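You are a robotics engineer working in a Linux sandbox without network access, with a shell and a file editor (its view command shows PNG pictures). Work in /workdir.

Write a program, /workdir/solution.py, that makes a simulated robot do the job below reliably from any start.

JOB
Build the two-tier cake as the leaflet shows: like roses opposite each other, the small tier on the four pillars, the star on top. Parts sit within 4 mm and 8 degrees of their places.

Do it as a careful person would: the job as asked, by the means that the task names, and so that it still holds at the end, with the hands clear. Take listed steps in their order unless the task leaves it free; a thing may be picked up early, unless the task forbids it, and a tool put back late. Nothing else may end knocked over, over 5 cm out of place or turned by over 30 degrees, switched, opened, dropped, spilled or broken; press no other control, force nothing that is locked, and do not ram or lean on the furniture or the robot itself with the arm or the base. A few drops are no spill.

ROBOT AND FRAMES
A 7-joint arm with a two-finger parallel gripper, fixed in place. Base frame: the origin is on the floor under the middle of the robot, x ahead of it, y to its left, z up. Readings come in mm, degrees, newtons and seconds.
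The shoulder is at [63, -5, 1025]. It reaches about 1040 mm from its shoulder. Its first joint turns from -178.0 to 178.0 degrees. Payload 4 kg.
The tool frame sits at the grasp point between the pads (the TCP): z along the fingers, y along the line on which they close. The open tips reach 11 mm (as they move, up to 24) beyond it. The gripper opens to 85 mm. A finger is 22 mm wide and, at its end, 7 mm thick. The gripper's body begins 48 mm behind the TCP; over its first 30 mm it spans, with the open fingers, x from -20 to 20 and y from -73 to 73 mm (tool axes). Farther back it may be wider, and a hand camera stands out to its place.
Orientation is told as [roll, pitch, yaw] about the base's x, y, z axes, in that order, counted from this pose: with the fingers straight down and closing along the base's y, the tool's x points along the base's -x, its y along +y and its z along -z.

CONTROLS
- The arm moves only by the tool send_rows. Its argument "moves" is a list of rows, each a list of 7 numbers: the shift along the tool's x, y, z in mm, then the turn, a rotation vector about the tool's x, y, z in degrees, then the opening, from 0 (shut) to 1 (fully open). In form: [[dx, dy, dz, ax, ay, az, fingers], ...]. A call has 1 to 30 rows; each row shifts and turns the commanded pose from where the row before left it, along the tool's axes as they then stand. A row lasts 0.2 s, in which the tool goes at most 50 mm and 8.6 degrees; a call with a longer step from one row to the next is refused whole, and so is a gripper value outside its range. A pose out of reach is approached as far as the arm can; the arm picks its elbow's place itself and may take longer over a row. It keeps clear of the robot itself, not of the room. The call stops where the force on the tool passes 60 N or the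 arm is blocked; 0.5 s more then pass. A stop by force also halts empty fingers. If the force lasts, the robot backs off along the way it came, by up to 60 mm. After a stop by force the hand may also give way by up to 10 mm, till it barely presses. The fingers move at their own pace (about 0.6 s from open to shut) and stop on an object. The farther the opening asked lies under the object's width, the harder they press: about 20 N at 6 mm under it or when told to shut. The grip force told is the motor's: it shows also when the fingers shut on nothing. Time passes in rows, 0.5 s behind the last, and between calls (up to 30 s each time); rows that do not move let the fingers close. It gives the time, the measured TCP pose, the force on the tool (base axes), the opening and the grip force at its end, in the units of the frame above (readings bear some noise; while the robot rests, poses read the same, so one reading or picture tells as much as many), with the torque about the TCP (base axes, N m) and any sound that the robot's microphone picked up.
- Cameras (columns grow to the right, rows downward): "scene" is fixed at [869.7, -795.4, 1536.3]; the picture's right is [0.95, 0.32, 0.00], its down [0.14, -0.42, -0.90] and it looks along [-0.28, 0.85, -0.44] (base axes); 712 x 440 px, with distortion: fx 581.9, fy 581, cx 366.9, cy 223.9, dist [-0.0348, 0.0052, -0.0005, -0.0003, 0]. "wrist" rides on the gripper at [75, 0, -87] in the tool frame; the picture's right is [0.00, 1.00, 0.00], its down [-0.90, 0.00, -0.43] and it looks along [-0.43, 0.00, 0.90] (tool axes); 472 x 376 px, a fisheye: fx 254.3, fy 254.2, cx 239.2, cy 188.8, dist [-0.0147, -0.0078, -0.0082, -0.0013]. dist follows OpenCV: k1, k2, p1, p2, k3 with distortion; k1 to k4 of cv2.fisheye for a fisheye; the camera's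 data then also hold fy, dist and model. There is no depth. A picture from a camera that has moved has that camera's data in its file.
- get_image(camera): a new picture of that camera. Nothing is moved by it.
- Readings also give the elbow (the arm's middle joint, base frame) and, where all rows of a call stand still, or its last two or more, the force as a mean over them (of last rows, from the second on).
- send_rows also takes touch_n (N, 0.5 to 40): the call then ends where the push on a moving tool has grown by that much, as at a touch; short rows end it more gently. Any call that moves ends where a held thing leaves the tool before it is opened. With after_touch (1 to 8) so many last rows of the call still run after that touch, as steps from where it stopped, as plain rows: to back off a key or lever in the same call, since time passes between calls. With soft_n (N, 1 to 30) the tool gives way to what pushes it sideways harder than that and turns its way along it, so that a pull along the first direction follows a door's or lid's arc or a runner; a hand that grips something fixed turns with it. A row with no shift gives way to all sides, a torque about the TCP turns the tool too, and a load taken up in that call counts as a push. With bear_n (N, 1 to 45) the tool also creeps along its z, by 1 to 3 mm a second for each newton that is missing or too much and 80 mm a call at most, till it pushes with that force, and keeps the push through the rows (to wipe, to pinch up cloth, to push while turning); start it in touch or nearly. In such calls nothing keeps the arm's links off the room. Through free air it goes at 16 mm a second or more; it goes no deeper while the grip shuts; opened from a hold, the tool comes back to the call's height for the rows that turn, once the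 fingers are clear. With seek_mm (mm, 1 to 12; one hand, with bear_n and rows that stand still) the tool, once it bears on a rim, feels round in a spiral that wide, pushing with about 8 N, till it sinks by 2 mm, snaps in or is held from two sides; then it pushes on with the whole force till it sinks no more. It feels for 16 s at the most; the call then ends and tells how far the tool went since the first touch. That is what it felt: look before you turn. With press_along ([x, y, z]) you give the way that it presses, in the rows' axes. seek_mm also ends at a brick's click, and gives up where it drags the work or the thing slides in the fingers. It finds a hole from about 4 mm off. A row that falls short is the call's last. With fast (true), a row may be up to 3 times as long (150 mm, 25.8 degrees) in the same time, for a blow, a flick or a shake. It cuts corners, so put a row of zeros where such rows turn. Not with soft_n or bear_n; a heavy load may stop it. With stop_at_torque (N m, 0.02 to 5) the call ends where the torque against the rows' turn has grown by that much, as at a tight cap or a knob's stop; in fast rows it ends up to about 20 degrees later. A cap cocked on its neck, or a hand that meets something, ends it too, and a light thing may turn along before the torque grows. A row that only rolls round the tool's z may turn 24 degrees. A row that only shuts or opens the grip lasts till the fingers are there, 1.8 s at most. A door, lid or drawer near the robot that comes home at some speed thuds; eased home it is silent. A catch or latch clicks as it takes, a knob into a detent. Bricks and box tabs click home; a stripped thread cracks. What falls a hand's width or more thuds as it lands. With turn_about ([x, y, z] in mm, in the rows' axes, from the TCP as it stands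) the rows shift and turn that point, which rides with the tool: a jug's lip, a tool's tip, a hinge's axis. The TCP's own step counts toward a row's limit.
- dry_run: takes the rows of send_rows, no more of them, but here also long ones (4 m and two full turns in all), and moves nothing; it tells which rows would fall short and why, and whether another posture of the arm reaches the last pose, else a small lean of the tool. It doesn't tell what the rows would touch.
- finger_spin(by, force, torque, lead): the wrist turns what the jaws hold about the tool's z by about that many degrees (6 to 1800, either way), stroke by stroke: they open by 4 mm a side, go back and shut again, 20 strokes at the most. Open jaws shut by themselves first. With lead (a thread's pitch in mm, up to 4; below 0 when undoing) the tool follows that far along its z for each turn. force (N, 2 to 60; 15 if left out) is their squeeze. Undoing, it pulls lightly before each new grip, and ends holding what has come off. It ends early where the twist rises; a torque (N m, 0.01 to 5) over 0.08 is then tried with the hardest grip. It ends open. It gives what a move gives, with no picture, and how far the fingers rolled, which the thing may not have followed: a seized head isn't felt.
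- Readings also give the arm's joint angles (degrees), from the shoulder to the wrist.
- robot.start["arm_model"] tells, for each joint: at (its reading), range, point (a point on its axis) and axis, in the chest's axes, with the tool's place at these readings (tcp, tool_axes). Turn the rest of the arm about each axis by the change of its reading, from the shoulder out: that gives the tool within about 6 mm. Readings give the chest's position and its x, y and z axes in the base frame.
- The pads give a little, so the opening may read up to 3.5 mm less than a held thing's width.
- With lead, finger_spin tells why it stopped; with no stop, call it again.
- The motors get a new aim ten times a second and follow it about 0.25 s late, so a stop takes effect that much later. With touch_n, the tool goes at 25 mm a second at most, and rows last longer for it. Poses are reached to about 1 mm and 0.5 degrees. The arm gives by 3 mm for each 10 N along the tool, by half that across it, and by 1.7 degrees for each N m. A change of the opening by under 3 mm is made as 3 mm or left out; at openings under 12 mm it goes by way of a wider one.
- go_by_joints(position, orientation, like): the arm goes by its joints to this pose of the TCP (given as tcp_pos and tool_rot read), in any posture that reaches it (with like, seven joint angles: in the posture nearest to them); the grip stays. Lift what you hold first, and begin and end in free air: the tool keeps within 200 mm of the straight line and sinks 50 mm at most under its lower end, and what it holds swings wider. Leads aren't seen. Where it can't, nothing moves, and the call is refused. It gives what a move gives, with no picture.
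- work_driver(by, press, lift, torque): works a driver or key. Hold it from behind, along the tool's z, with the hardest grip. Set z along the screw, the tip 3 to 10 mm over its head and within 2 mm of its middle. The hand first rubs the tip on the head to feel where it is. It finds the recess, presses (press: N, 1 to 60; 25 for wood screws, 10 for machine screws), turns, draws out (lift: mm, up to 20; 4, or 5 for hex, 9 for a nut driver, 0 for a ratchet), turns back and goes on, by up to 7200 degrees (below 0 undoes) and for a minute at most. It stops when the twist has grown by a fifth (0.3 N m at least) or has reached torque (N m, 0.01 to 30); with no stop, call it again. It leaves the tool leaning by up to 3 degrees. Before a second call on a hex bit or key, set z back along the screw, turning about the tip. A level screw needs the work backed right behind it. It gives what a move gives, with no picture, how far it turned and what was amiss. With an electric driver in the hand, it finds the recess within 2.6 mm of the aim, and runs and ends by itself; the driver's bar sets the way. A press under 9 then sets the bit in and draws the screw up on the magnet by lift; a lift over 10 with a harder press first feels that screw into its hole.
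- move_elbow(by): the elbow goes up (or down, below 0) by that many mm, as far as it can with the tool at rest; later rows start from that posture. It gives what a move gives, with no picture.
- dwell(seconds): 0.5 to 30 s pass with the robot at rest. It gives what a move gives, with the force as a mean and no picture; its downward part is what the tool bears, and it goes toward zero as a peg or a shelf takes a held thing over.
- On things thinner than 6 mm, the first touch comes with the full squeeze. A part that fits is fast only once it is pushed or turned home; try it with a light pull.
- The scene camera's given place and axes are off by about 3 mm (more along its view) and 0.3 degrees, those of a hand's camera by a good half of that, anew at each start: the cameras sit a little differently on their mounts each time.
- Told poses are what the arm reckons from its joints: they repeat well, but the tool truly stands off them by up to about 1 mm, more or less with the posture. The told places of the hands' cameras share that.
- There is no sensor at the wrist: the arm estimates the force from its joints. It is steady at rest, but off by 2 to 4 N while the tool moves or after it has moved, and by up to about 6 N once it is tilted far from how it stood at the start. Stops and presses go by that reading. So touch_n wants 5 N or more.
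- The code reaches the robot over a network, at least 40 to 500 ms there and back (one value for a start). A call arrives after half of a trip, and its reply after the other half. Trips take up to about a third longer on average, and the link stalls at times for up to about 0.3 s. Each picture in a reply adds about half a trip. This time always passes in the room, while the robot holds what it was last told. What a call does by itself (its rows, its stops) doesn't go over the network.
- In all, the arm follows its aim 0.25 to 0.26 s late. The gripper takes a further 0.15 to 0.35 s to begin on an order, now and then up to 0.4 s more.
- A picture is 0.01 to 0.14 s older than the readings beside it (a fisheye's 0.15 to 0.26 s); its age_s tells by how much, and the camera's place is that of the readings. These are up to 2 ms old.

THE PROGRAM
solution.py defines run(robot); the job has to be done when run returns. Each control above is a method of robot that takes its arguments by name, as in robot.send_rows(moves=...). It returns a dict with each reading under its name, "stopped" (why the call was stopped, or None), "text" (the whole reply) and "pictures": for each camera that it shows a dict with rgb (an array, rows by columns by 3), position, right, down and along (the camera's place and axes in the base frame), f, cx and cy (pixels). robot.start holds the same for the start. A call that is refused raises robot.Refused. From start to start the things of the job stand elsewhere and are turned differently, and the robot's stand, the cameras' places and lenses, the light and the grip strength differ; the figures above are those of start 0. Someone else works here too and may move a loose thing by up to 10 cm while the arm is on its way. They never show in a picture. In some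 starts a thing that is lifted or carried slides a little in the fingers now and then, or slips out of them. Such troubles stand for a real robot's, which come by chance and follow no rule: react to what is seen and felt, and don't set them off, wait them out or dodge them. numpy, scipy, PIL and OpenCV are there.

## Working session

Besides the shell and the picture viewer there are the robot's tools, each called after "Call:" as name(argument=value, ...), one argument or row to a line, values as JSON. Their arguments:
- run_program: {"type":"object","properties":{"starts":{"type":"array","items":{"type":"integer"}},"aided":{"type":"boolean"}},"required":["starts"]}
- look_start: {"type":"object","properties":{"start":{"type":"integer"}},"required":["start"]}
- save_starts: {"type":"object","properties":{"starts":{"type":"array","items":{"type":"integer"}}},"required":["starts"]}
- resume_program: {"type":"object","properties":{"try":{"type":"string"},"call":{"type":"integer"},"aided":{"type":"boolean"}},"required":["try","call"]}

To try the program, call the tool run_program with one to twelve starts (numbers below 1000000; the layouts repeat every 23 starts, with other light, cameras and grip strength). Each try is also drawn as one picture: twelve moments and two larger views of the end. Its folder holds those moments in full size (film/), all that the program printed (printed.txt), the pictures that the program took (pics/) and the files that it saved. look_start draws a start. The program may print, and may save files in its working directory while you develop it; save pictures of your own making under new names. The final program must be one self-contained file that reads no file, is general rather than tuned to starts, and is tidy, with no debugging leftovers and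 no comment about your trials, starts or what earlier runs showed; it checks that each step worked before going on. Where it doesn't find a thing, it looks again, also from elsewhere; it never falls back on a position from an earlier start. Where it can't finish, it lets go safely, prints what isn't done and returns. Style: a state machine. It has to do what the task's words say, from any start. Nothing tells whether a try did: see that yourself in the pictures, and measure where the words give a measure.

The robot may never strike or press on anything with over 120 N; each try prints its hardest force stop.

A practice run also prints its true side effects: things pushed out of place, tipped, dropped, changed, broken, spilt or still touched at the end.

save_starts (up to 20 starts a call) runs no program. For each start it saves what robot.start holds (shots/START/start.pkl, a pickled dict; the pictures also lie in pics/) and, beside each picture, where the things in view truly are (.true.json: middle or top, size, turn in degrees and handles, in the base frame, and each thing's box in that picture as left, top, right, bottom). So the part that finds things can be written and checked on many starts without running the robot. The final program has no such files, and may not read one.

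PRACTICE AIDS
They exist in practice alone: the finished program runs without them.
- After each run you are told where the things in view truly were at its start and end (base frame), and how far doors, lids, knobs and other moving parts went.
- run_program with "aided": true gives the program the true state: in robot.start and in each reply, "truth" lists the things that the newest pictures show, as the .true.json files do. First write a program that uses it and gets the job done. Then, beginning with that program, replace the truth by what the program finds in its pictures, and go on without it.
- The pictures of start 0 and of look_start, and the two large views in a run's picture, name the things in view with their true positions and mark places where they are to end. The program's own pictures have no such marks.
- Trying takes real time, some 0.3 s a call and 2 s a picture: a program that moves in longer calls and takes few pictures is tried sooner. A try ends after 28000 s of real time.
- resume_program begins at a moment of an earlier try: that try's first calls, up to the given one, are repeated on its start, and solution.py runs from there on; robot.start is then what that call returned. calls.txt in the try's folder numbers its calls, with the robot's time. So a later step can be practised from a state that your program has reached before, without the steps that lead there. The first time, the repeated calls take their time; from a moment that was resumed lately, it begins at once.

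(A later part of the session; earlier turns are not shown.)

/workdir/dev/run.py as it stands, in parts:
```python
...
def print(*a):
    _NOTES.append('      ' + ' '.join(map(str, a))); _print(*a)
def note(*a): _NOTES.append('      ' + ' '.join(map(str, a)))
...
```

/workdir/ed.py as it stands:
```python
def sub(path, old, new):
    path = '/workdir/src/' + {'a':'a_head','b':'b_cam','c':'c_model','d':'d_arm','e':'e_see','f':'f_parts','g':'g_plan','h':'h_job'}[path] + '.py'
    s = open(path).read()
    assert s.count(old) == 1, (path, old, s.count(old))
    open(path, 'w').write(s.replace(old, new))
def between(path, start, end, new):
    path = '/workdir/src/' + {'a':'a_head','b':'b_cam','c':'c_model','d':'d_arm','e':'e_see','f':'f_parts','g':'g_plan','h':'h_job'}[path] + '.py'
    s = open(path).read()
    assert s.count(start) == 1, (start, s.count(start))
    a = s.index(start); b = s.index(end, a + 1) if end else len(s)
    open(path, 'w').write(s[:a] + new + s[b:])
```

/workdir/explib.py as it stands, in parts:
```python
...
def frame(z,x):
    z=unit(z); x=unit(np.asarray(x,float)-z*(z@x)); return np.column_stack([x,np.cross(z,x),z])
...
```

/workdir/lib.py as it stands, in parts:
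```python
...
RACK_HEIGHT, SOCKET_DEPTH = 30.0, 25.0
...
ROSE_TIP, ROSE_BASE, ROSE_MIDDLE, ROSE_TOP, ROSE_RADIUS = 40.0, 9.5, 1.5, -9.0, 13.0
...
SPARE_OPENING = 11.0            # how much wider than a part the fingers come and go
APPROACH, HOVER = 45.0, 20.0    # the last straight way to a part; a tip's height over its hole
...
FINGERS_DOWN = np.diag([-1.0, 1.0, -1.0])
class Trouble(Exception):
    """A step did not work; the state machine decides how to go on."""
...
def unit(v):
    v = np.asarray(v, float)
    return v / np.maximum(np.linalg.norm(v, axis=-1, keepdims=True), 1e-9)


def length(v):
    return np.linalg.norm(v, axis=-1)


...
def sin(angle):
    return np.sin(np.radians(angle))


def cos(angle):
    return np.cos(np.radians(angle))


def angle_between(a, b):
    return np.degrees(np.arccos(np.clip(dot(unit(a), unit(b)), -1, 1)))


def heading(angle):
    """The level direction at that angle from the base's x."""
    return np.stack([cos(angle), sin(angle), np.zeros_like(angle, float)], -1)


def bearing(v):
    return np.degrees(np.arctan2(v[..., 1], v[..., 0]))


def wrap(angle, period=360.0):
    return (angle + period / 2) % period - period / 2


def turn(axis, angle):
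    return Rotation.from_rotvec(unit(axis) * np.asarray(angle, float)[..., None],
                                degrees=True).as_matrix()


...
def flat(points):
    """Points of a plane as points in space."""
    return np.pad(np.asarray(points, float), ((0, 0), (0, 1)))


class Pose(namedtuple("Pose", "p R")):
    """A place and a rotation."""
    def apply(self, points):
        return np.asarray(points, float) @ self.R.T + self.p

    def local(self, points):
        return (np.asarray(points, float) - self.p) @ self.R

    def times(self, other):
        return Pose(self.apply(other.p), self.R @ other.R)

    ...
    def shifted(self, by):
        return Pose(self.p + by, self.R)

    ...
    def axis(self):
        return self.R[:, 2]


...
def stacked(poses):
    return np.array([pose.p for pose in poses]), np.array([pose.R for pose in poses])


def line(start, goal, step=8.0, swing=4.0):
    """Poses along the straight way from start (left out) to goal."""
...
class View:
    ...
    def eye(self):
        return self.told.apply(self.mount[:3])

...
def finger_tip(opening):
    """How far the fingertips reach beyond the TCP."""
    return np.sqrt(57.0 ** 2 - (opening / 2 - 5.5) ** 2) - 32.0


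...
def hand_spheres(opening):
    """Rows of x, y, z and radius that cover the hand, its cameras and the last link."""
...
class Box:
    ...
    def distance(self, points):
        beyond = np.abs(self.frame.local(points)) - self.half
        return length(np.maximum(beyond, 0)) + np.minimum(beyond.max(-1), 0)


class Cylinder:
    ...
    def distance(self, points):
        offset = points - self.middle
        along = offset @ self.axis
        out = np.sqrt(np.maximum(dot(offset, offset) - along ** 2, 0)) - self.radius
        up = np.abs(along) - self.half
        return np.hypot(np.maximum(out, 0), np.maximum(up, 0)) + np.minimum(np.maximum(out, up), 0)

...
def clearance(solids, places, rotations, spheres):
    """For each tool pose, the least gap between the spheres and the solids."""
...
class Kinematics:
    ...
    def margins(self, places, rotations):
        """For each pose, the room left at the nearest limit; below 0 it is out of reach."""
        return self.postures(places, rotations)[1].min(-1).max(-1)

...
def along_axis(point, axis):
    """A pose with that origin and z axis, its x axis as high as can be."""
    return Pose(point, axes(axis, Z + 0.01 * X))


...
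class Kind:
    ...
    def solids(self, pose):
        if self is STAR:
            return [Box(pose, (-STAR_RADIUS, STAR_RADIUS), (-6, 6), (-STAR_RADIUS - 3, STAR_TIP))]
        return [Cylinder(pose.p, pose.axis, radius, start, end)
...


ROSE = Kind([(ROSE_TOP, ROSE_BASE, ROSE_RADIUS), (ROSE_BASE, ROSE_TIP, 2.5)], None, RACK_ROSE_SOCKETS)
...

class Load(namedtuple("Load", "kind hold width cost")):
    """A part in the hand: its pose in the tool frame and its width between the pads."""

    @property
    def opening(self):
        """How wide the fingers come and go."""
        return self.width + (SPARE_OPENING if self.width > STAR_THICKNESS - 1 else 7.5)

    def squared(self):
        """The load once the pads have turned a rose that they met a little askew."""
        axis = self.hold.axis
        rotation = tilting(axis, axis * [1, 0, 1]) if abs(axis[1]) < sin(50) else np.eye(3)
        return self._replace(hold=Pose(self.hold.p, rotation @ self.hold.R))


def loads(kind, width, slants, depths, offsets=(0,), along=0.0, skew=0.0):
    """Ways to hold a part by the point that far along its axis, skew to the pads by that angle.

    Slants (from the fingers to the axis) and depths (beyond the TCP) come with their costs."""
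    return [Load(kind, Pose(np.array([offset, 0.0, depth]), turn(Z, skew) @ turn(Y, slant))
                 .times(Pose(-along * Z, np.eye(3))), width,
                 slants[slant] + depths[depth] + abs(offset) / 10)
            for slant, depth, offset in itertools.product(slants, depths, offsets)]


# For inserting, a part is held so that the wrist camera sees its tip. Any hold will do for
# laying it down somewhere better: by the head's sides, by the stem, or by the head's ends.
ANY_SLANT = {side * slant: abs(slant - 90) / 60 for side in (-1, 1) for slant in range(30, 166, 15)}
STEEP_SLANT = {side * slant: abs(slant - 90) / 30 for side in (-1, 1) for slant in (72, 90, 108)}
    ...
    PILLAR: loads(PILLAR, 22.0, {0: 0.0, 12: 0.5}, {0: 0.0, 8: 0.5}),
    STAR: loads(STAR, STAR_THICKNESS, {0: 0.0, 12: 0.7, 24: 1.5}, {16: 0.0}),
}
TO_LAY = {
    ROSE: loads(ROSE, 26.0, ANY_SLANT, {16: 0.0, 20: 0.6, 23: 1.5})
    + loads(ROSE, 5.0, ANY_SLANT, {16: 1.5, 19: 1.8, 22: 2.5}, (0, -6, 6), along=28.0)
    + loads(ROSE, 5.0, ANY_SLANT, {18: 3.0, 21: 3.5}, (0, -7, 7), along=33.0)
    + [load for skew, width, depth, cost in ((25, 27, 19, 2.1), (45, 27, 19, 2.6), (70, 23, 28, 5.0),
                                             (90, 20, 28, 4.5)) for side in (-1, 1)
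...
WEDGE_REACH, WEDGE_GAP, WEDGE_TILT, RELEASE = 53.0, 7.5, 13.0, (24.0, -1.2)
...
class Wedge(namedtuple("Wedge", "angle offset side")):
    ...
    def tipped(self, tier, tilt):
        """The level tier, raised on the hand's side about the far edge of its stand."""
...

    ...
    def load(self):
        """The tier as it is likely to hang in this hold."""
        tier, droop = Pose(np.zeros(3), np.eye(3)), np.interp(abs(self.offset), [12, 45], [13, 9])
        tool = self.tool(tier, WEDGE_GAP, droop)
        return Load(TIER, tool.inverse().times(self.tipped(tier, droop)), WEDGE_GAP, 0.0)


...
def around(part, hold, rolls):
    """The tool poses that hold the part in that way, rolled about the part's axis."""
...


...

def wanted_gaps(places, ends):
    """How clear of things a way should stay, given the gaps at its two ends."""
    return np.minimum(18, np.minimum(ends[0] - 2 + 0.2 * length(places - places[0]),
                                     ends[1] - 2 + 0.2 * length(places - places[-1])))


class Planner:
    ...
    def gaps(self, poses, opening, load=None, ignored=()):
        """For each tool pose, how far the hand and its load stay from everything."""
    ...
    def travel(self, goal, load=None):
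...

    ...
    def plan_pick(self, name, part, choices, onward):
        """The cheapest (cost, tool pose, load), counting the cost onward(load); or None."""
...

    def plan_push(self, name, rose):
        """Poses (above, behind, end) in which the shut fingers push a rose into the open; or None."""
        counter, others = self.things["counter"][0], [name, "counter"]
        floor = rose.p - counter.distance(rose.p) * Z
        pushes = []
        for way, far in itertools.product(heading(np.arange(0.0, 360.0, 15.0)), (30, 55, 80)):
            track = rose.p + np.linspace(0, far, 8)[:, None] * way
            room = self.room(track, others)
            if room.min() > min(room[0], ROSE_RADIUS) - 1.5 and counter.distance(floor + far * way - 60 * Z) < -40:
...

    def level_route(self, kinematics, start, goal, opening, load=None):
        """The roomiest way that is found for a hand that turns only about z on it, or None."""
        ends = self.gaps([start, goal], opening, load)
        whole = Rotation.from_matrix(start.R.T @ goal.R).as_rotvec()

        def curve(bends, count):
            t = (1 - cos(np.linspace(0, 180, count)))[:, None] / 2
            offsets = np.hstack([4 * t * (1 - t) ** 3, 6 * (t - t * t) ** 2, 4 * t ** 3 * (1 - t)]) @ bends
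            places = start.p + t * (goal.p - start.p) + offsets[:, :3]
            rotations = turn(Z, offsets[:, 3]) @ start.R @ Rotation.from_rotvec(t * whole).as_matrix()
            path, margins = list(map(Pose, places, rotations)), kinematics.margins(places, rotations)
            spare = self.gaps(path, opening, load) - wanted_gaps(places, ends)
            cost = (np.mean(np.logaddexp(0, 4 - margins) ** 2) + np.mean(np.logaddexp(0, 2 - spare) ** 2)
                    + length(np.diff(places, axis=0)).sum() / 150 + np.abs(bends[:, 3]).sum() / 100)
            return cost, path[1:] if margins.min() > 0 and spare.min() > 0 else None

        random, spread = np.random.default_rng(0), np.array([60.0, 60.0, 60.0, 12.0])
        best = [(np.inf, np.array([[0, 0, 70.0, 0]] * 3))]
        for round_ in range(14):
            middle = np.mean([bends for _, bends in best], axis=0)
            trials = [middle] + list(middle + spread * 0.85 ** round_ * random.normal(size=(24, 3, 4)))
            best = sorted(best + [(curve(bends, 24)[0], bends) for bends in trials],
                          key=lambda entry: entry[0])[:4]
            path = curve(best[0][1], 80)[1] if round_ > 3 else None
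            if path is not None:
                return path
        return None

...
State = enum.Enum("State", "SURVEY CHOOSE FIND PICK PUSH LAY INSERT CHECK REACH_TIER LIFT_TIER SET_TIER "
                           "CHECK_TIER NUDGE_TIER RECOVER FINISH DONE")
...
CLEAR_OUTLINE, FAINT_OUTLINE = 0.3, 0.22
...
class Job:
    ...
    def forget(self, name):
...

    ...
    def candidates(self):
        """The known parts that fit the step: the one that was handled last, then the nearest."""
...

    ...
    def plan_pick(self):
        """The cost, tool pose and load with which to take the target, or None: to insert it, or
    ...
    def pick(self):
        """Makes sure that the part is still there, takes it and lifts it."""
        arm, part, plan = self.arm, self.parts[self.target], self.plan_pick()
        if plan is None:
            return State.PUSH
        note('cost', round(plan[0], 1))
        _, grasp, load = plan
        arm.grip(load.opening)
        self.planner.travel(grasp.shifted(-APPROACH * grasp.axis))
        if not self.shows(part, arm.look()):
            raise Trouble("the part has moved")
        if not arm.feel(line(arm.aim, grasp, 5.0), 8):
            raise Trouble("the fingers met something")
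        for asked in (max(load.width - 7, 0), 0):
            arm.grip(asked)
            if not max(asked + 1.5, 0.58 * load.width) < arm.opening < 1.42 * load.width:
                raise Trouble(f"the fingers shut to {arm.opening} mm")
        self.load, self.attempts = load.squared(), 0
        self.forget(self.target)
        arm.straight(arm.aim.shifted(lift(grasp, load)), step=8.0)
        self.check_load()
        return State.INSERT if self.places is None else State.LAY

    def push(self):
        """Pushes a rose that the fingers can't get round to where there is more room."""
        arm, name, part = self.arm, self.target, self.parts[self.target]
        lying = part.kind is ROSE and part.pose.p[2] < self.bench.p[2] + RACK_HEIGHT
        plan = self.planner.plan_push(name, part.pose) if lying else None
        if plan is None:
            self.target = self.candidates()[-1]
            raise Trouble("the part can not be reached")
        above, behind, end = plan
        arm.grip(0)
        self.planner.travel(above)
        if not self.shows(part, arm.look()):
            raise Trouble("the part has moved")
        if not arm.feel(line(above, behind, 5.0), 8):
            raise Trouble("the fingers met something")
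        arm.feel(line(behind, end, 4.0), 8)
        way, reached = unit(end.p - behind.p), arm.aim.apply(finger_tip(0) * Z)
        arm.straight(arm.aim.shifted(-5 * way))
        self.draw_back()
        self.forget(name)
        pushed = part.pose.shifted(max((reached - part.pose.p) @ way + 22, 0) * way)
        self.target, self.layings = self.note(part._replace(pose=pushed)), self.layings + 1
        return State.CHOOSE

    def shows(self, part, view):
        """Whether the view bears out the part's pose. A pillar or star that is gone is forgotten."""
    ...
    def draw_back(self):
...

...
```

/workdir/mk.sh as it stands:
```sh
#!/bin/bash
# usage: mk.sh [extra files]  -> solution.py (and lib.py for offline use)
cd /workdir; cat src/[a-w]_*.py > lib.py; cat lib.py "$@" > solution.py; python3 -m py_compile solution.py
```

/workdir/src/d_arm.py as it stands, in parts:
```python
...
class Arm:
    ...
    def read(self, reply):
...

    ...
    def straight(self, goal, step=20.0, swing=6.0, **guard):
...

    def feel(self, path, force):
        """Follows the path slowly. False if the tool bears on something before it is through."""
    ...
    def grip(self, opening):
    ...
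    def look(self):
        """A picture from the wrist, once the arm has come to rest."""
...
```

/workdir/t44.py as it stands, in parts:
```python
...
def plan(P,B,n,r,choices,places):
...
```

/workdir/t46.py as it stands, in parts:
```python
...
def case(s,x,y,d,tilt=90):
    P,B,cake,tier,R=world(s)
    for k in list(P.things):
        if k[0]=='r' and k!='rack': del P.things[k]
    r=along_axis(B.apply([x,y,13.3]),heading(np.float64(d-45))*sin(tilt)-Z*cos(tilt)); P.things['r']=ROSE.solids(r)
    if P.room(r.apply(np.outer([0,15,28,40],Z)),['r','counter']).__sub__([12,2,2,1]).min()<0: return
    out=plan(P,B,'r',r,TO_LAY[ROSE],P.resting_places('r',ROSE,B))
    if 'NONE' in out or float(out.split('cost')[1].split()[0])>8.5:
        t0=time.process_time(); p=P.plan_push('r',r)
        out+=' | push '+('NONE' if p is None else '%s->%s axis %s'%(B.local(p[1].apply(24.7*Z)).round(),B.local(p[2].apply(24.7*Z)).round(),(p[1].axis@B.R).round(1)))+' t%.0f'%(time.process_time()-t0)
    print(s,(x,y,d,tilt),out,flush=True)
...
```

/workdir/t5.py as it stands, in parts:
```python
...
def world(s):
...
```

View /workdir/v/a.png

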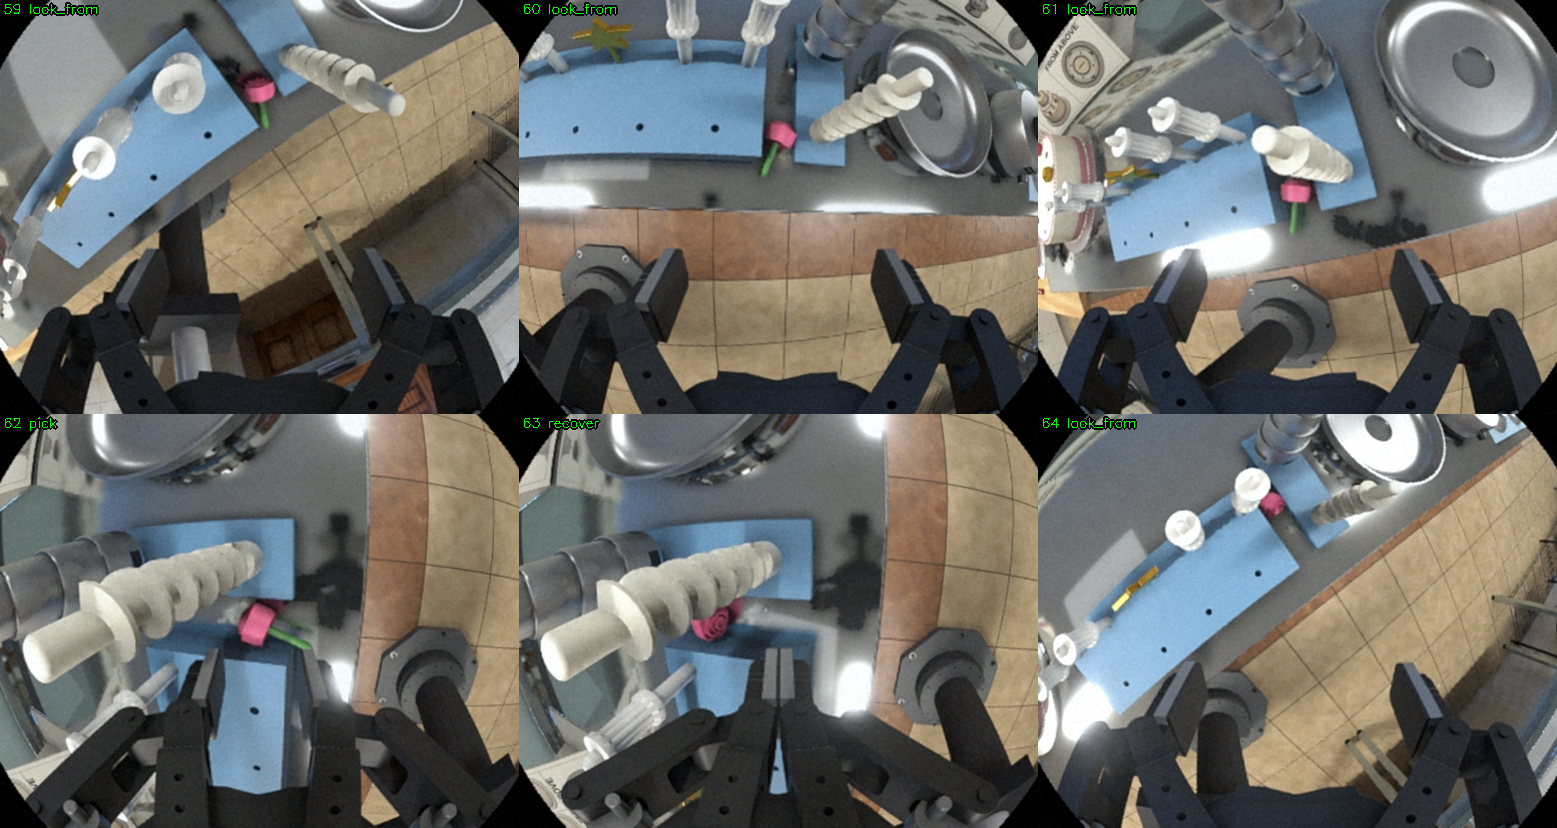

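```bash
cd /workdir; sed -n 1,40p t5.py; cat > t47.py <<'E'
import t46,t44,sys
from t44 import *
w=t46.world
def world2(s):
    r=w(s)
    for k in list(r[0].things):
        if k[0]=='p': del r[0].things[k]
    return r
t46.world=world2
for c in [(12,145,-14,90,76),(21,62,34,135,73),(3,145,10,-90),(5,145,-30,90,72),(6,145,40,90,72),(1,0,34,0,72),(1,60,34,180,72),(1,112,34,170,72)]: t46.case(*c)
E
./mk.sh dev/hooks.py dev/run.py; time python3 t47.py
```

```text
from offline import *
from tools_view import truth, load
import time,sys
class Fake:
    def __init__(s,st): s.start=st
def world(s):
    T=truth(s); st=[t for t in T if 'star' in t['name']][0]; B=level_pose(*st['centre'][:2],850,-45)
    arm=Arm(Fake(load(s))); P=Planner(arm); arm.aim=P.home()
    P.things['mast']=[Cylinder(np.r_[MAST,0],Z,MAST_RADIUS,0,2000)]; P.things.update(fixtures(B)); L=[t for t in T if 'large' in t['name']]
    cake=nearest_quarter(level_pose(*L[0]['centre'][:2],932,L[0]['yaw']),-45)
    P.things['cake']=cake_solids(cake); P.things['leaflet']=leaflet_solids(leaflet_frame(B,-280,max(215,B.local(cake.p)[1]+140),0))
    tier=Pose(B.apply([-541,0,45]),B.R); P.things['tier']=TIER.solids(tier)
    for i,(x,y) in enumerate(RACK_PILLAR_SOCKETS): P.things['p%d'%i]=PILLAR.solids(upright(PILLAR,B.apply([x,y,5])))
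    P.things['star']=STAR.solids(upright(STAR,B.apply([0,0,5]),B.R[:,0]))
    R=[]
    for t in T:
        if 'rose' in t['name']:
            ax=heading(t['yaw']+90)*sin(t['tilt'])-Z*cos(t['tilt']); c=np.array(t['centre'])
            if 60<t['tilt']<80: c[2]+=2
            R.append((t['name'][0],Pose(c-15.5*ax,axes(ax,Z+.01*X)))); P.things['r%d'%(len(R)-1)]=ROSE.solids(R[-1][1])
    if s==7: R.append(('p',Pose(B.apply([120,31+4,13]),axes(heading(113.),Z)))); P.things['r3']=ROSE.solids(R[-1][1])
    return P,B,cake,tier,R
if __name__=='__main__':
  sl=lambda l:np.degrees(np.arctan2(l.hold.R[0,2],l.hold.R[2,2])).round()
  for s in map(int,sys.argv[1:]) if len(sys.argv)>1 else range(23):
    P,B,cake,tier,R=world(s); t0=time.time(); out=[]
    for i,(c,r) in enumerate(R):
        n='r%d'%i; hole=cake.apply(CAKE_HOLES[0 if c=='y' else 1])
        pl=P.plan_pick(n,r,TO_INSERT[ROSE],lambda l:P.insert_options(l,hole,20,X)[1].min())
        if pl is not None and pl[0]<3.5: out.append('%s direct %d %.1f'%(c,sl(pl[2]),pl[0])); continue
        places=P.resting_places(n,ROSE,B)
        pl=P.plan_pick(n,r,TO_LAY[ROSE],lambda l:P.lay_options(n,l,places[:12]+places[12::8])[1].min())
        if pl is None: out.append(c+' NONE %s'%B.local(r.p)); continue
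        t,co=P.lay_options(n,pl[2].squared(),places); k=co.argmin(); q=places[k//2][1]
        out.append('%s lay %d/%d d%d w%d %.1f>(%d,%d,a%d %.1f)'%(c,angle_between(pl[2].hold.axis,Z),np.degrees(np.arcsin(pl[2].hold.axis[1])).round(),pl[2].hold.apply([0,0,28*(pl[2].width==5)])[2],pl[2].width,pl[0],*B.local(q.p)[:2],wrap(bearing(q.axis)+45),places[k//2][0]))
    print('%2d'%s,' | '.join(out),'t%.0f'%(time.time()-t0),flush=True)
def tier_world(s):
    P,B,cake,tier,R=world(s)
    for k in list(P.things):
        if k[0] in 'rp' and k!='rack': del P.things[k]
12 (145, -14, 90, 76) NONE t3 | push NONE t1
21 (62, 34, 135, 73) NONE t3 | push [ 8. 34. 13.]->[70. 34. 13.] axis [ 0.4 -0.4 -0.8] t3
3 (145, 10, -90, 90) NONE t4 | push NONE t2
5 (145, -30, 90, 72) NONE t3 | push NONE t1
6 (145, 40, 90, 72) slant 89 skew 90 at [ 5.  0. 28.] w20 tilt 34 cost 9.2 t4 | push [145.  94.   9.]->[145.  32.   9.] axis [ 0.6 -0.2 -0.8] t4
1 (0, 34, 0, 72) slant 89 skew 90 at [-5.  0. 28.] w20 tilt 18 cost 6.1 t5
1 (60, 34, 180, 72) slant 89 skew -90 at [ 0.  0. 28.] w20 tilt 26 cost 6.0 t5
1 (112, 34, 170, 72) slant 89 skew -90 at [-5.  0. 28.] w20 tilt 18 cost 6.7 t5
real	1m12.418s
user	1m7.265s
sys	0m4.158s
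```

```bash
cd /workdir; cp -r src src_046; cat > e1.py <<'E'
from ed import *
between('g', '    def plan_push(self', '    def level_route', '''    def openness(self, heads, name):
        """How much room the hand would have over a rose's head at each place, from 0 to 3."""
        rooms = self.room(heads[..., None, :] + np.outer([0, 50, 100], Z), [name, "counter"])
        return np.minimum(rooms / [40, 70, 90], 1).sum(-1)

    def pushes(self, name, rose, trials):
        """For each trial push: its tool pose, its stroke, its cost and its least spare room.

        A trial holds the push's bearing and length, the fingertips' place behind, beside and
        above the rose's foot, and the hand's tilts and roll."""
        counter, far = self.things["counter"][0], np.clip(trials[:, 1:2], 20, 110)
        way, foot = heading(trials[:, 0]), rose.p - counter.distance(rose.p) * Z
        tips = (foot - np.clip(trials[:, 2:3], 20, 65) * way + np.clip(trials[:, 4:5], 4, 17) * Z
                + np.clip(trials[:, 3:4], -7, 7) * np.cross(Z, way))
        rotations = (turn(flat(trials[:, 5:7]), length(trials[:, 5:7])) @ turn(Z, trials[:, 7])
                     @ FINGERS_DOWN)
        places = tips - finger_tip(0) * rotations[..., 2]
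        strokes = (far + clearance(self.things[name], places, rotations, hand_spheres(0))[:, None]) * way
        stages = [(places - back * rotations[..., 2], ()) for back in (0, 20, APPROACH)]
        stages += [(places + share * strokes, [name]) for share in (0.25, 0.5, 0.75, 1.0)]
        spare = [self.gaps(list(map(Pose, stage, rotations)), 0, ignored=ignored) - 2
                 for stage, ignored in stages]
        spare += [self.kinematics.margins(stages[i][0], rotations) for i in (2, 6)]
        track = rose.p + np.linspace(0, 1, 9)[:, None, None] * far * way
        room = self.room(track, [name, "counter"])
        gain = self.openness(track[-1], name) - self.openness(rose.p, name)
        rolling = length(np.cross(way, rose.axis))
        spare += [4 * (room.min(0) - np.minimum(room[0], ROSE_RADIUS) + 1.5), 20 * (gain - 0.3),
                  self.inland(track[-1]) - 22 - 25 * rolling]
        costs = (np.logaddexp(0, 2 - np.array(spare)) ** 2).sum(0) / 4 - 3 * gain + far[:, 0] / 100
        return list(map(Pose, places, rotations)), strokes, costs, np.min(spare, axis=0)

    def inland(self, points):
        """How far each point is from the counter's edge."""
        counter = self.things["counter"][0]
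        return (counter.half - np.abs(counter.frame.local(points)))[..., :2].min(-1)

    def plan_push(self, name, rose):
        """The tool pose and stroke by which the shut fingers push a rose into the open; or None."""
        random = np.random.default_rng(0)
        trials = random.uniform([0, 20, 25, -7, 6, -50, -50, 0], [360, 110, 60, 7, 15, 50, 50, 360], (900, 8))
        seeds = trials[np.argsort(self.pushes(name, rose, trials)[2])[:8]]
        found = np.array([evolve(lambda trials: self.pushes(name, rose, trials)[2], seed,
                                 np.array([12, 20, 10, 4, 3, 15, 15, 25])) for seed in seeds])
        tools, strokes, costs, spare = self.pushes(name, rose, found)
        best = np.where(spare > 0, costs, np.inf).argmin()
        return (tools[best], strokes[best]) if spare[best] > 0 else None

''')
sub('g', '''def wanted_gaps(places, ends):''', '''def evolve(costs, start, spread, rounds=12):
    """A random search from start for the parameters with the least cost."""
    random, best = np.random.default_rng(0), start[None]
    for index in range(rounds):
        trials = np.concatenate([best, best.mean(0) + spread * 0.85 ** index
                                 * random.normal(size=(24,) + start.shape)])
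        best = trials[np.argsort(costs(trials))[:4]]
    return best[0]


def wanted_gaps(places, ends):''')
E
python3 e1.py; python3 - <<'E'
s=open('/workdir/t46.py').read()
s=s.replace("(B.local(p[1].apply(24.7*Z)).round(),B.local(p[2].apply(24.7*Z)).round(),(p[1].axis@B.R).round(1))","(B.local(p[0].apply(24.7*Z)).round(),B.local(p[0].apply(24.7*Z)+p[1]).round(),(p[0].axis@B.R).round(1))")
open('/workdir/t46.py','w').write(s)
E
./mk.sh dev/hooks.py dev/run.py; (python3 t46.py 0 > o1.txt 2>&1 & python3 t47.py > o2.txt 2>&1; wait); cat o1.txt; echo; cat o2.txt
```

```text
12 (145, -56, -111, 90) slant 108 skew -63 at [ 5.  0. 28.] w23 tilt 20 cost 10.6 t4 | push NONE t13
12 (145, -14, 90, 76) NONE t3 | push NONE t11
21 (62, 34, 135, 73) NONE t4 | push [41. 34. 17.]->[98. 53. 17.] axis [ 0.7 -0.4 -0.6] t14
3 (145, 10, -90, 90) NONE t4 | push NONE t11
5 (145, -30, 90, 72) NONE t4 | push NONE t14
6 (145, 40, 90, 72) NONE t4 | push [138.  96.  17.]->[138.  49.  17.] axis [ 0.8 -0.2 -0.6] t13
1 (0, 34, 0, 72) slant 72 skew 72 at [-5.  0. 28.] w20 tilt 9 cost 6.6 t6
1 (60, 34, 180, 72) slant 89 skew -90 at [ 0.  0. 28.] w20 tilt 26 cost 6.0 t5
1 (112, 34, 170, 72) slant 89 skew -90 at [-5.  0. 28.] w20 tilt 27 cost 6.8 t5

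12 (145, -14, 90, 76) NONE t3 | push NONE t8
21 (62, 34, 135, 73) NONE t3 | push [41. 35. 17.]->[71. 44. 17.] axis [ 0.7 -0.4 -0.6] t9
3 (145, 10, -90, 90) NONE t4 | push NONE t8
5 (145, -30, 90, 72) NONE t4 | push [152.   9.  17.]->[152. -59.  17.] axis [ 0.4  0.3 -0.9] t8
6 (145, 40, 90, 72) slant 89 skew 90 at [ 5.  0. 28.] w20 tilt 34 cost 9.2 t4 | push [139. 102.  15.]->[138.  37.  15.] axis [ 0.6 -0.2 -0.7] t9
1 (0, 34, 0, 72) slant 89 skew 90 at [-5.  0. 28.] w20 tilt 18 cost 6.1 t5
1 (60, 34, 180, 72) slant 89 skew -90 at [ 0.  0. 28.] w20 tilt 26 cost 6.0 t5
1 (112, 34, 170, 72) slant 89 skew -90 at [-5.  0. 28.] w20 tilt 18 cost 6.7 t5
```

```bash
cd /workdir; cat > e1.py <<'E'
from ed import *
between('g', '    def pushes(self', '    def level_route', '''    def shifts(self, name, rose):
        """The level shifts that would bring a lying rose into the open, the best first."""
        counter = self.things["counter"][0]
        ways = heading(counter.frame.yaw + np.arange(0.0, 360.0, 15.0))
        shifts = np.concatenate([far * ways for far in np.arange(25.0, 120.0, 10.0)])
        track = rose.p + np.linspace(0, 1, 12)[:, None, None] * shifts
        room = self.room(track, [name, "counter"])
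        gains = self.openness(track[-1], name) - self.openness(rose.p, name)
        inland = (counter.half - np.abs(counter.frame.local(track[-1])))[:, :2].min(1)
        rolling = length(np.cross(unit(shifts), rose.axis))
        usable = ((room.min(0) > np.minimum(room[0], ROSE_RADIUS) - 1.5) & (gains > 0.3)
                  & (inland > 22 + 25 * rolling))
        return shifts[usable][np.argsort((length(shifts) / 200 - gains)[usable])]

    def pushes(self, name, rose, shift, trials):
        """For each trial: the tool pose behind the rose, its stroke, its cost and its spare room.

        A trial holds the fingertips' place behind, beside and over the rose's foot, and the
        hand's two tilts and its roll."""
        way, foot = unit(shift), rose.p - self.things["counter"][0].distance(rose.p) * Z
        tips = foot + np.clip(trials[:, :3], (20, -7, 4), (65, 7, 14)) @ [-way, np.cross(Z, way), Z]
        rotations = (turn(flat(trials[:, 3:5]), length(trials[:, 3:5])) @ turn(Z, trials[:, 5])
                     @ FINGERS_DOWN)
        places = tips - finger_tip(0) * rotations[..., 2]
        strokes = shift + np.outer(clearance(self.things[name], places, rotations, hand_spheres(0)), way)
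        stages = [(places - back * rotations[..., 2], ()) for back in (0, 20, APPROACH)]
        stages += [(places + share * strokes, [name]) for share in (0.25, 0.5, 0.75, 1.0)]
        spare = np.array([self.gaps(list(map(Pose, stage, rotations)), 0, ignored=ignored) - 1.5
                          for stage, ignored in stages]
                         + [self.kinematics.margins(stages[index][0], rotations) for index in (2, 6)])
        costs = (np.logaddexp(0, 2 - spare) ** 2).sum(0)
        return list(map(Pose, places, rotations)), strokes, costs, spare.min(0)

    def plan_push(self, name, rose):
        """The tool pose and stroke by which the shut fingers push a rose into the open; or None."""
        random, tried = np.random.default_rng(0), []
        for shift in self.shifts(name, rose):
            if len(tried) < 8 and all(length(shift - other) > 25 for other in tried):
                tried.append(shift)
                pushes = functools.partial(self.pushes, name, rose, shift)
                trials = random.uniform((25, -7, 6, -50, -50, 0), (60, 7, 14, 50, 50, 360), (300, 6))
                found = [evolve(lambda trials: pushes(trials)[2], start, [10, 4, 3, 15, 15, 25])
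                         for start in trials[np.argsort(pushes(trials)[2])[:2]]]
                for tool, stroke, _, spare in zip(*pushes(np.array(found))):
                    if spare > 0:
                        return tool, stroke
        return None

''')
sub('g','''best.mean(0) + spread * 0.85 ** index
                                 * random.normal(size=(24,) + start.shape)])''','''best.mean(0) + 0.85 ** index
                                 * random.normal(scale=spread, size=(24,) + start.shape)])''')
E
python3 e1.py; ./mk.sh dev/hooks.py dev/run.py; (python3 t46.py 0 > o1.txt 2>&1 & python3 t47.py > o2.txt 2>&1; wait); cat o1.txt; echo; cat o2.txt
```

```text
12 (145, -56, -111, 90) slant 108 skew -63 at [ 5.  0. 28.] w23 tilt 20 cost 10.6 t4 | push [146. -20.  14.]->[146. -58.  14.] axis [-0.   0.5 -0.8] t3
12 (145, -14, 90, 76) NONE t3 | push NONE t6
21 (62, 34, 135, 73) NONE t4 | push NONE t27
3 (145, 10, -90, 90) NONE t4 | push NONE t13
5 (145, -30, 90, 72) NONE t4 | push NONE t0
6 (145, 40, 90, 72) NONE t4 | push NONE t26
1 (0, 34, 0, 72) slant 72 skew 72 at [-5.  0. 28.] w20 tilt 9 cost 6.6 t5
1 (60, 34, 180, 72) slant 89 skew -90 at [ 0.  0. 28.] w20 tilt 26 cost 6.0 t6
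1 (112, 34, 170, 72) slant 89 skew -90 at [-5.  0. 28.] w20 tilt 27 cost 6.8 t5

12 (145, -14, 90, 76) NONE t4 | push NONE t2
21 (62, 34, 135, 73) NONE t4 | push NONE t18
3 (145, 10, -90, 90) NONE t4 | push NONE t15
5 (145, -30, 90, 72) NONE t4 | push NONE t0
6 (145, 40, 90, 72) slant 89 skew 90 at [ 5.  0. 28.] w20 tilt 34 cost 9.2 t4 | push [158.  11.  14.]->[ 97. 117.  14.] axis [ 0.5  0.2 -0.9] t15
1 (0, 34, 0, 72) slant 89 skew 90 at [-5.  0. 28.] w20 tilt 18 cost 6.1 t5
1 (60, 34, 180, 72) slant 89 skew -90 at [ 0.  0. 28.] w20 tilt 26 cost 6.0 t5
1 (112, 34, 170, 72) slant 89 skew -90 at [-5.  0. 28.] w20 tilt 18 cost 6.7 t4
```

```bash
cd /workdir; cat > e1.py <<'E'
from ed import *
sub('g','''np.arange(25.0, 120.0, 10.0)])''','''np.arange(25.0, 120.0, 5.0)])''')
sub('g','''        rolling = length(np.cross(unit(shifts), rose.axis))
''','''        rolling = np.abs(np.cross(unit(shifts), rose.axis)[:, 2])
''')
sub('g','''np.argsort((length(shifts) / 200 - gains)[usable])]''','''np.argsort((length(shifts) / 40 - gains)[usable])]''')
sub('g','''            if len(tried) < 8 and all(length(shift - other) > 25 for other in tried):''','''            if all(angle_between(shift, other) > 20 for other in tried):''')
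between('g','class Load(','    def squared','''class Load(namedtuple("Load", "kind hold width opening cost")):
    """A part in the hand: its pose in the tool frame, its width between the pads, and the
    opening with which the fingers come and go."""

''')
between('g','def loads(','# For inserting','''def loads(kind, width, slants, depths, offsets=(0,), along=0.0, skew=0.0, spare=SPARE_OPENING):
    """Ways to hold a part by the point that far along its axis, skew to the pads by that angle.

    Slants (from the fingers to the axis) and depths (beyond the TCP) come with their costs."""
    return [Load(kind, Pose(np.array([offset, 0.0, depth]), turn(Z, skew) @ turn(Y, slant))
                 .times(Pose(-along * Z, np.eye(3))), width, width + spare,
                 slants[slant] + depths[depth] + abs(offset) / 10)
            for slant, depth, offset in itertools.product(slants, depths, offsets)]


''')
sub('g','''{16: 0.0}),
}''','''{16: 0.0}),
}''')
sub('g','''(0, -6, 6), along=28.0)
    + loads(ROSE, 5.0, ANY_SLANT, {18: 3.0, 21: 3.5}, (0, -7, 7), along=33.0)
''','''(0, -6, 6), 28.0, spare=7.5)
    + loads(ROSE, 5.0, ANY_SLANT, {18: 3.0, 21: 3.5}, (0, -7, 7), 33.0, spare=7.5)
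    + [load for skew in (-25, 25)
       for load in loads(ROSE, 5.0, STEEP_SLANT, {18: 3.5, 21: 4.0}, (0,), 28.0, skew, 17.0)]
''')
sub('g','''self.tipped(tier, droop)), WEDGE_GAP, 0.0)''','''self.tipped(tier, droop)), WEDGE_GAP, RELEASE[0], 0.0)''')
between('h','''        arm, part, plan = self.arm, self.parts[self.target], self.plan_pick()''','''        note('cost\'''','''        arm, part, plan = self.arm, self.parts[self.target], self.plan_pick()
        if (plan is None or plan[0] > AWKWARD) and self.plan_push():
            return State.PUSH
        if plan is None:
            self.target = self.candidates()[-1]
            raise Trouble("the part can not be reached")
''')
between('h','''    def push(self):''','''    def shows(''','''    def plan_push(self):
        """Whether the target is a rose on the counter that can be pushed to where there is room."""
        kind, _, pose = self.parts[self.target]
        lying = kind is ROSE and pose.p[2] < self.bench.p[2] + RACK_HEIGHT
        self.stroke = self.planner.plan_push(self.target, pose) if lying and self.layings < 4 else None
        return self.stroke is not None

    def push(self):
        """Pushes the target along the counter with the shut fingers."""
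        arm, part, (behind, stroke) = self.arm, self.parts[self.target], self.stroke
        arm.grip(0)
        self.planner.travel(behind.shifted(-APPROACH * behind.axis))
        if not self.shows(part, arm.look()):
            raise Trouble("the part has moved")
        if not arm.feel(line(arm.aim, behind, 5.0), 8):
            raise Trouble("the fingers met something")
        free = clearance(self.things[self.target], *stacked([behind]), hand_spheres(0))[0]
        arm.feel(line(behind, behind.shifted(stroke), 4.0), 8)
        pushed = part.pose.shifted(max(length(arm.aim.p - behind.p) - free, 0) * unit(stroke))
        arm.straight(arm.aim.shifted(-5 * unit(stroke)))
        self.draw_back()
        self.forget(self.target)
        self.target, self.layings = self.note(part._replace(pose=pushed)), self.layings + 1
        return State.CHOOSE

''')
sub('h','''self.places = self.carry = self.lost_at = None''','''self.places = self.lost_at = None
        self.stroke = self.carry = None''')
sub('h','''CLEAR_OUTLINE, FAINT_OUTLINE = 0.3, 0.22
''','''CLEAR_OUTLINE, FAINT_OUTLINE = 0.3, 0.22
AWKWARD = 9.0                                        # a grip that costs more is a last resort
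''')
E
python3 e1.py; grep -n "Load(\|SPARE_OPENING" src/*.py; ./mk.sh dev/hooks.py dev/run.py; (python3 t46.py 0 > o1.txt 2>&1 & python3 t46.py 5 14 > o2.txt 2>&1; wait); cat o1.txt; echo; cat o2.txt
```

```text
src/a_head.py:44:SPARE_OPENING = 11.0            # how much wider than a part the fingers come and go
src/g_plan.py:30:class Load(namedtuple("Load", "kind hold width opening cost")):
src/g_plan.py:41:def loads(kind, width, slants, depths, offsets=(0,), along=0.0, skew=0.0, spare=SPARE_OPENING):
src/g_plan.py:45:    return [Load(kind, Pose(np.array([offset, 0.0, depth]), turn(Z, skew) @ turn(Y, slant))
src/g_plan.py:116:        return Load(TIER, tool.inverse().times(self.tipped(tier, droop)), WEDGE_GAP, RELEASE[0], 0.0)
src/h_job.py:692:                arm.grip(max(arm.asked, arm.opening + SPARE_OPENING))
12 (145, -56, -111, 90) slant 108 skew -63 at [ 5.  0. 28.] w23 tilt 20 cost 10.6 t4 | push [145. -14.  12.]->[145. -49.  12.] axis [-0.   0.6 -0.8] t3
12 (145, -14, 90, 76) NONE t4 | push NONE t5
21 (62, 34, 135, 73) NONE t4 | push NONE t15
3 (145, 10, -90, 90) NONE t4 | push NONE t6
5 (145, -30, 90, 72) NONE t4 | push NONE t3
6 (145, 40, 90, 72) NONE t4 | push [140.  98.  14.]->[140.  50.  14.] axis [ 0.7 -0.3 -0.6] t14
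1 (0, 34, 0, 72) slant 72 skew 72 at [-5.  0. 28.] w20 tilt 9 cost 6.6 t5
1 (60, 34, 180, 72) slant 89 skew -90 at [ 0.  0. 28.] w20 tilt 26 cost 6.0 t6
1 (112, 34, 170, 72) slant 89 skew -90 at [-5.  0. 28.] w20 tilt 27 cost 6.8 t4

1 (92, 55, 180, 90) slant 89 skew 0 at [ 0.  0. 23.] w26 tilt 20 cost 3.7 t4
15 (149, -19, 20, 90) NONE t4 | push NONE t0
13 (1, 45, 108, 90) slant 105 skew 0 at [ 0.  0. 20.] w26 tilt 15 cost 2.5 t3
14 (196, -106, -100, 90) slant 89 skew 0 at [ 0.  0. 20.] w26 tilt 10 cost 2.1 t3
21 (143, -14, -62, 90) NONE t4 | push NONE t5
7 (-151, -78, -87, 90) slant 89 skew 0 at [ 0.  0. 16.] w5 tilt 0 cost 2.9 t4
4 (-187, -100, -57, 90) slant 89 skew 0 at [ 0.  0. 16.] w26 tilt 0 cost 1.2 t1
21 (-153, -36, 85, 90) slant 89 skew 90 at [ 0.  0. 28.] w20 tilt 9 cost 6.1 t8
1 (108, -120, -102, 90) slant 89 skew 0 at [ 0.  0. 16.] w26 tilt 0 cost 1.3 t1
```

```bash
cd /workdir; ls runs | grep -E "start(21|44)$"; for d in runs/*start21 runs/*start44; do echo $d; grep -E "find|reach" $d/notes.txt | head -12; done; cat > t48.py <<'E'
from t44 import *
P,B,cake,tier,R=world(21)
for c,r in R: print(c,B.local(r.p).round(),wrap(bearing(r.axis)+45).round(),angle_between(r.axis,-Z).round())
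print('shoulder',B.local(P.kinematics.shoulder))
for k in list(P.things):
    if k[0]=='r' and k!='rack': del P.things[k]
r=along_axis(B.apply([62,34,13.3]),heading(np.float64(135-45))*sin(73)-Z*cos(73)); P.things['r']=ROSE.solids(r)
res=[]
for l in TO_LAY[ROSE]:
    G=around(r,l.hold,ROSE.rolls); st=P.kinematics.margins(*stacked(G)); g=P.gaps(G,l.opening,ignored=['r'])
    sc=np.minimum(st,g); i=sc.argmax()
    res.append((sc[i],st[i],g[i],l,G[i]))
res.sort(key=lambda x:-x[0])
for sc,st,g,l,G in res[:10]:
    who={n:round(clearance(s,*stacked([G]),hand_spheres(l.opening))[0],1) for n,s in P.things.items() if n!='r'}
    print(round(st,1),round(g,1),'w',l.width,l.opening,'slant',angle_between(l.hold.axis,Z).round(),'axis',(G.axis@B.R).round(2),{n:v for n,v in who.items() if v<5})
E
python3 t48.py
```

```text
007_start44
042_start21
runs/042_start21
back pink rose/find c33 v11-14 cpu1 t56.3 [ -8.5 119.7  13.3] tilt 90
back pink rose/find c56 v15-18 cpu1 t95.6 [ 56.2 164.1  13.3] tilt 90
left yellow rose/find c81 v21-24 cpu1 t133.7 [62.6 33.6 13.3] tilt 73
      left yellow rose: the part can not be reached
left yellow rose/find c93 v25-28 cpu0 t150.0 [145.5 173.1  13.3] tilt 92
left yellow rose/find c116 v29-32 cpu0 t191.1 [ 57.2 129.9  13.3] tilt 75
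right yellow rose/find c141 v35-38 cpu1 t228.6 [63.  33.6 13.3] tilt 74
      right yellow rose: the part can not be reached
right yellow rose/find c153 v39-42 cpu1 t245.7 [62.2 33.4 13.3] tilt 73
      right yellow rose: the part can not be reached
right yellow rose/find c165 v43-46 cpu1 t264.1 [62.1 34.1 13.3] tilt 72
      right yellow rose: the part can not be reached
runs/007_start44
p [-10. 121.  13.] -20.0 90.0
p [-100.  109.   13.] -85.0 90.0
y [145. 174.  13.] 125.0 90.0
y [73. 64. 16.] -178.0 71.0
shoulder [-323.9 -493.7  174.9]
32.9 1.4 w 23 34.0 slant 108.0 axis [ 0.5 -0.3 -0.8] {'counter': np.float64(1.8), 'rack': np.float64(1.4)}
24.3 0.8 w 27 38.0 slant 90.0 axis [ 0.2 -0.2 -1. ] {'counter': np.float64(1.6), 'rack': np.float64(0.8), 'p2': np.float64(2.0)}
21.4 0.7 w 5.0 12.5 slant 90.0 axis [ 0.2 -0.2 -1. ] {'counter': np.float64(0.7), 'star': np.float64(1.7)}
8.0 0.1 w 23 34.0 slant 108.0 axis [ 0.4 -0.4 -0.8] {'counter': np.float64(1.6), 'rack': np.float64(0.1)}
2.4 -0.0 w 27 38.0 slant 72.0 axis [-0.1 -0.1 -1. ] {'counter': np.float64(4.3), 'rack': np.float64(-0.0), 'p2': np.float64(3.0)}
6.7 -0.2 w 5.0 12.5 slant 105.0 axis [ 0.4 -0.4 -0.8] {'counter': np.float64(-0.2)}
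6.7 -0.2 w 5.0 12.5 slant 105.0 axis [ 0.4 -0.4 -0.8] {'counter': np.float64(-0.2)}
3.9 -0.6 w 20 31.0 slant 108.0 axis [ 0.4 -0.4 -0.8] {'counter': np.float64(3.4), 'rack': np.float64(-0.6), 'p1': np.float64(4.9)}
3.9 -0.6 w 20 31.0 slant 108.0 axis [ 0.4 -0.4 -0.8] {'counter': np.float64(3.4), 'rack': np.float64(-0.6)}
3.9 -0.6 w 20 31.0 slant 108.0 axis [ 0.4 -0.4 -0.8] {'counter': np.float64(3.4), 'rack': np.float64(-0.6)}grep: runs/007_start44/notes.txt: No such file or directory
```

```bash
cd /workdir; grep -E -A2 "/pick .*hold \[.* 2[6-9]\.?[0-9]?\]|/pick .* w [0-9]\.[0-9]" runs/04[2-5]*/notes.txt | grep -v star | grep -E -A1 "pick" | cut -c1-170 | head -60
```

```text
(no output)
```

```bash
cd /workdir; grep -h -E "rose/pick" runs/0*/notes.txt | sed -E 's/.*hold//' | awk '{print}' | grep -E "w [0-9]\.|w 1[0-9]\.|w 2[0-2]\.| 28\. *\]" | sort | uniq -c | head -30; grep -l -E "rose/pick.*(w [0-9]\.| 28\. *\])" runs/0*/notes.txt
```

```text
      1  [ 0.  0. 28.] ax [-0.0, 1.0, 0.0] w 18.7
      1  [ 0.  0. 28.] ax [-0.33, 0.89, -0.31] w 22.0
      1  [ 0.  0. 28.] ax [-0.33, 0.89, -0.31] w 3.5
      1  [ 0.  0. 28.] ax [-0.72, -0.0, -0.69] w 22.5
      1  [ 0.  0. 28.] ax [0.0, -1.0, -0.0] w 18.8
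      1  [ 0.  0. 28.] ax [0.0, -1.0, 0.0] w 16.4
      1  [ 0.  0. 28.] ax [0.0, 1.0, 0.0] w 14.8
      1  [ 0.  0. 28.] ax [0.37, 0.93, 0.0] w 0.0
      1  [ 5.  0. 28.] ax [-0.0, 1.0, 0.0] w 18.8
      1  [ 5.  0. 28.] ax [1.0, -0.0, 0.0] w 22.8
      1  [-21.    0.   29.2] ax [0.97, 0.0, -0.26] w 5.3
      1  [-25.1   0.   25.7] ax [0.97, 0.0, -0.26] w 5.2
      1  [-25.1   0.   28.7] ax [0.97, 0.0, -0.26] w 5.3
      1  [-26.   0.  19.] ax [1.0, 0.0, 0.0] w 5.2
      1  [-26.   0.  19.] ax [1.0, 0.0, 0.0] w 5.3
      1  [-27.    0.   11.8] ax [0.97, 0.0, 0.26] w 5.1
      1  [-27.    0.   14.8] ax [0.97, 0.0, 0.26] w 5.1
      1  [-27.    0.   26.2] ax [0.97, 0.0, -0.26] w 5.2
      1  [-28.   0.  19.] ax [1.0, 0.0, 0.0] w 5.3
      1  [-34.   0.  19.] ax [1.0, 0.0, 0.0] w 5.2
      1  [27.   0.  26.2] ax [-0.97, 0.0, -0.26] w 5.2
      2  [27.   0.  29.2] ax [-0.97, 0.0, -0.26] w 5.3
      1  [28.  0. 19.] ax [-1.0, 0.0, 0.0] w 0.0
      5  [28.  0. 22.] ax [-1.0, 0.0, 0.0] w 5.2
      1  [28.  0. 22.] ax [-1.0, 0.0, 0.0] w 5.3
runs/027_start9/notes.txt
runs/034_start11/notes.txt
runs/034_start13/notes.txt
runs/034_start5/notes.txt
runs/034_start7/notes.txt
runs/035_start1/notes.txt
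runs/035_start12/notes.txt
runs/035_start13/notes.txt
runs/035_start15/notes.txt
runs/035_start17/notes.txt
runs/035_start3/notes.txt
runs/035_start7/notes.txt
runs/042_start0/notes.txt
runs/042_start12/notes.txt
runs/042_start13/notes.txt
runs/042_start16/notes.txt
runs/042_start21/notes.txt
runs/042_start3/notes.txt
runs/042_start5/notes.txt
runs/045_start0/notes.txt
runs/045_start11/notes.txt
runs/045_start12/notes.txt
runs/045_start13/notes.txt
runs/045_start16/notes.txt
```

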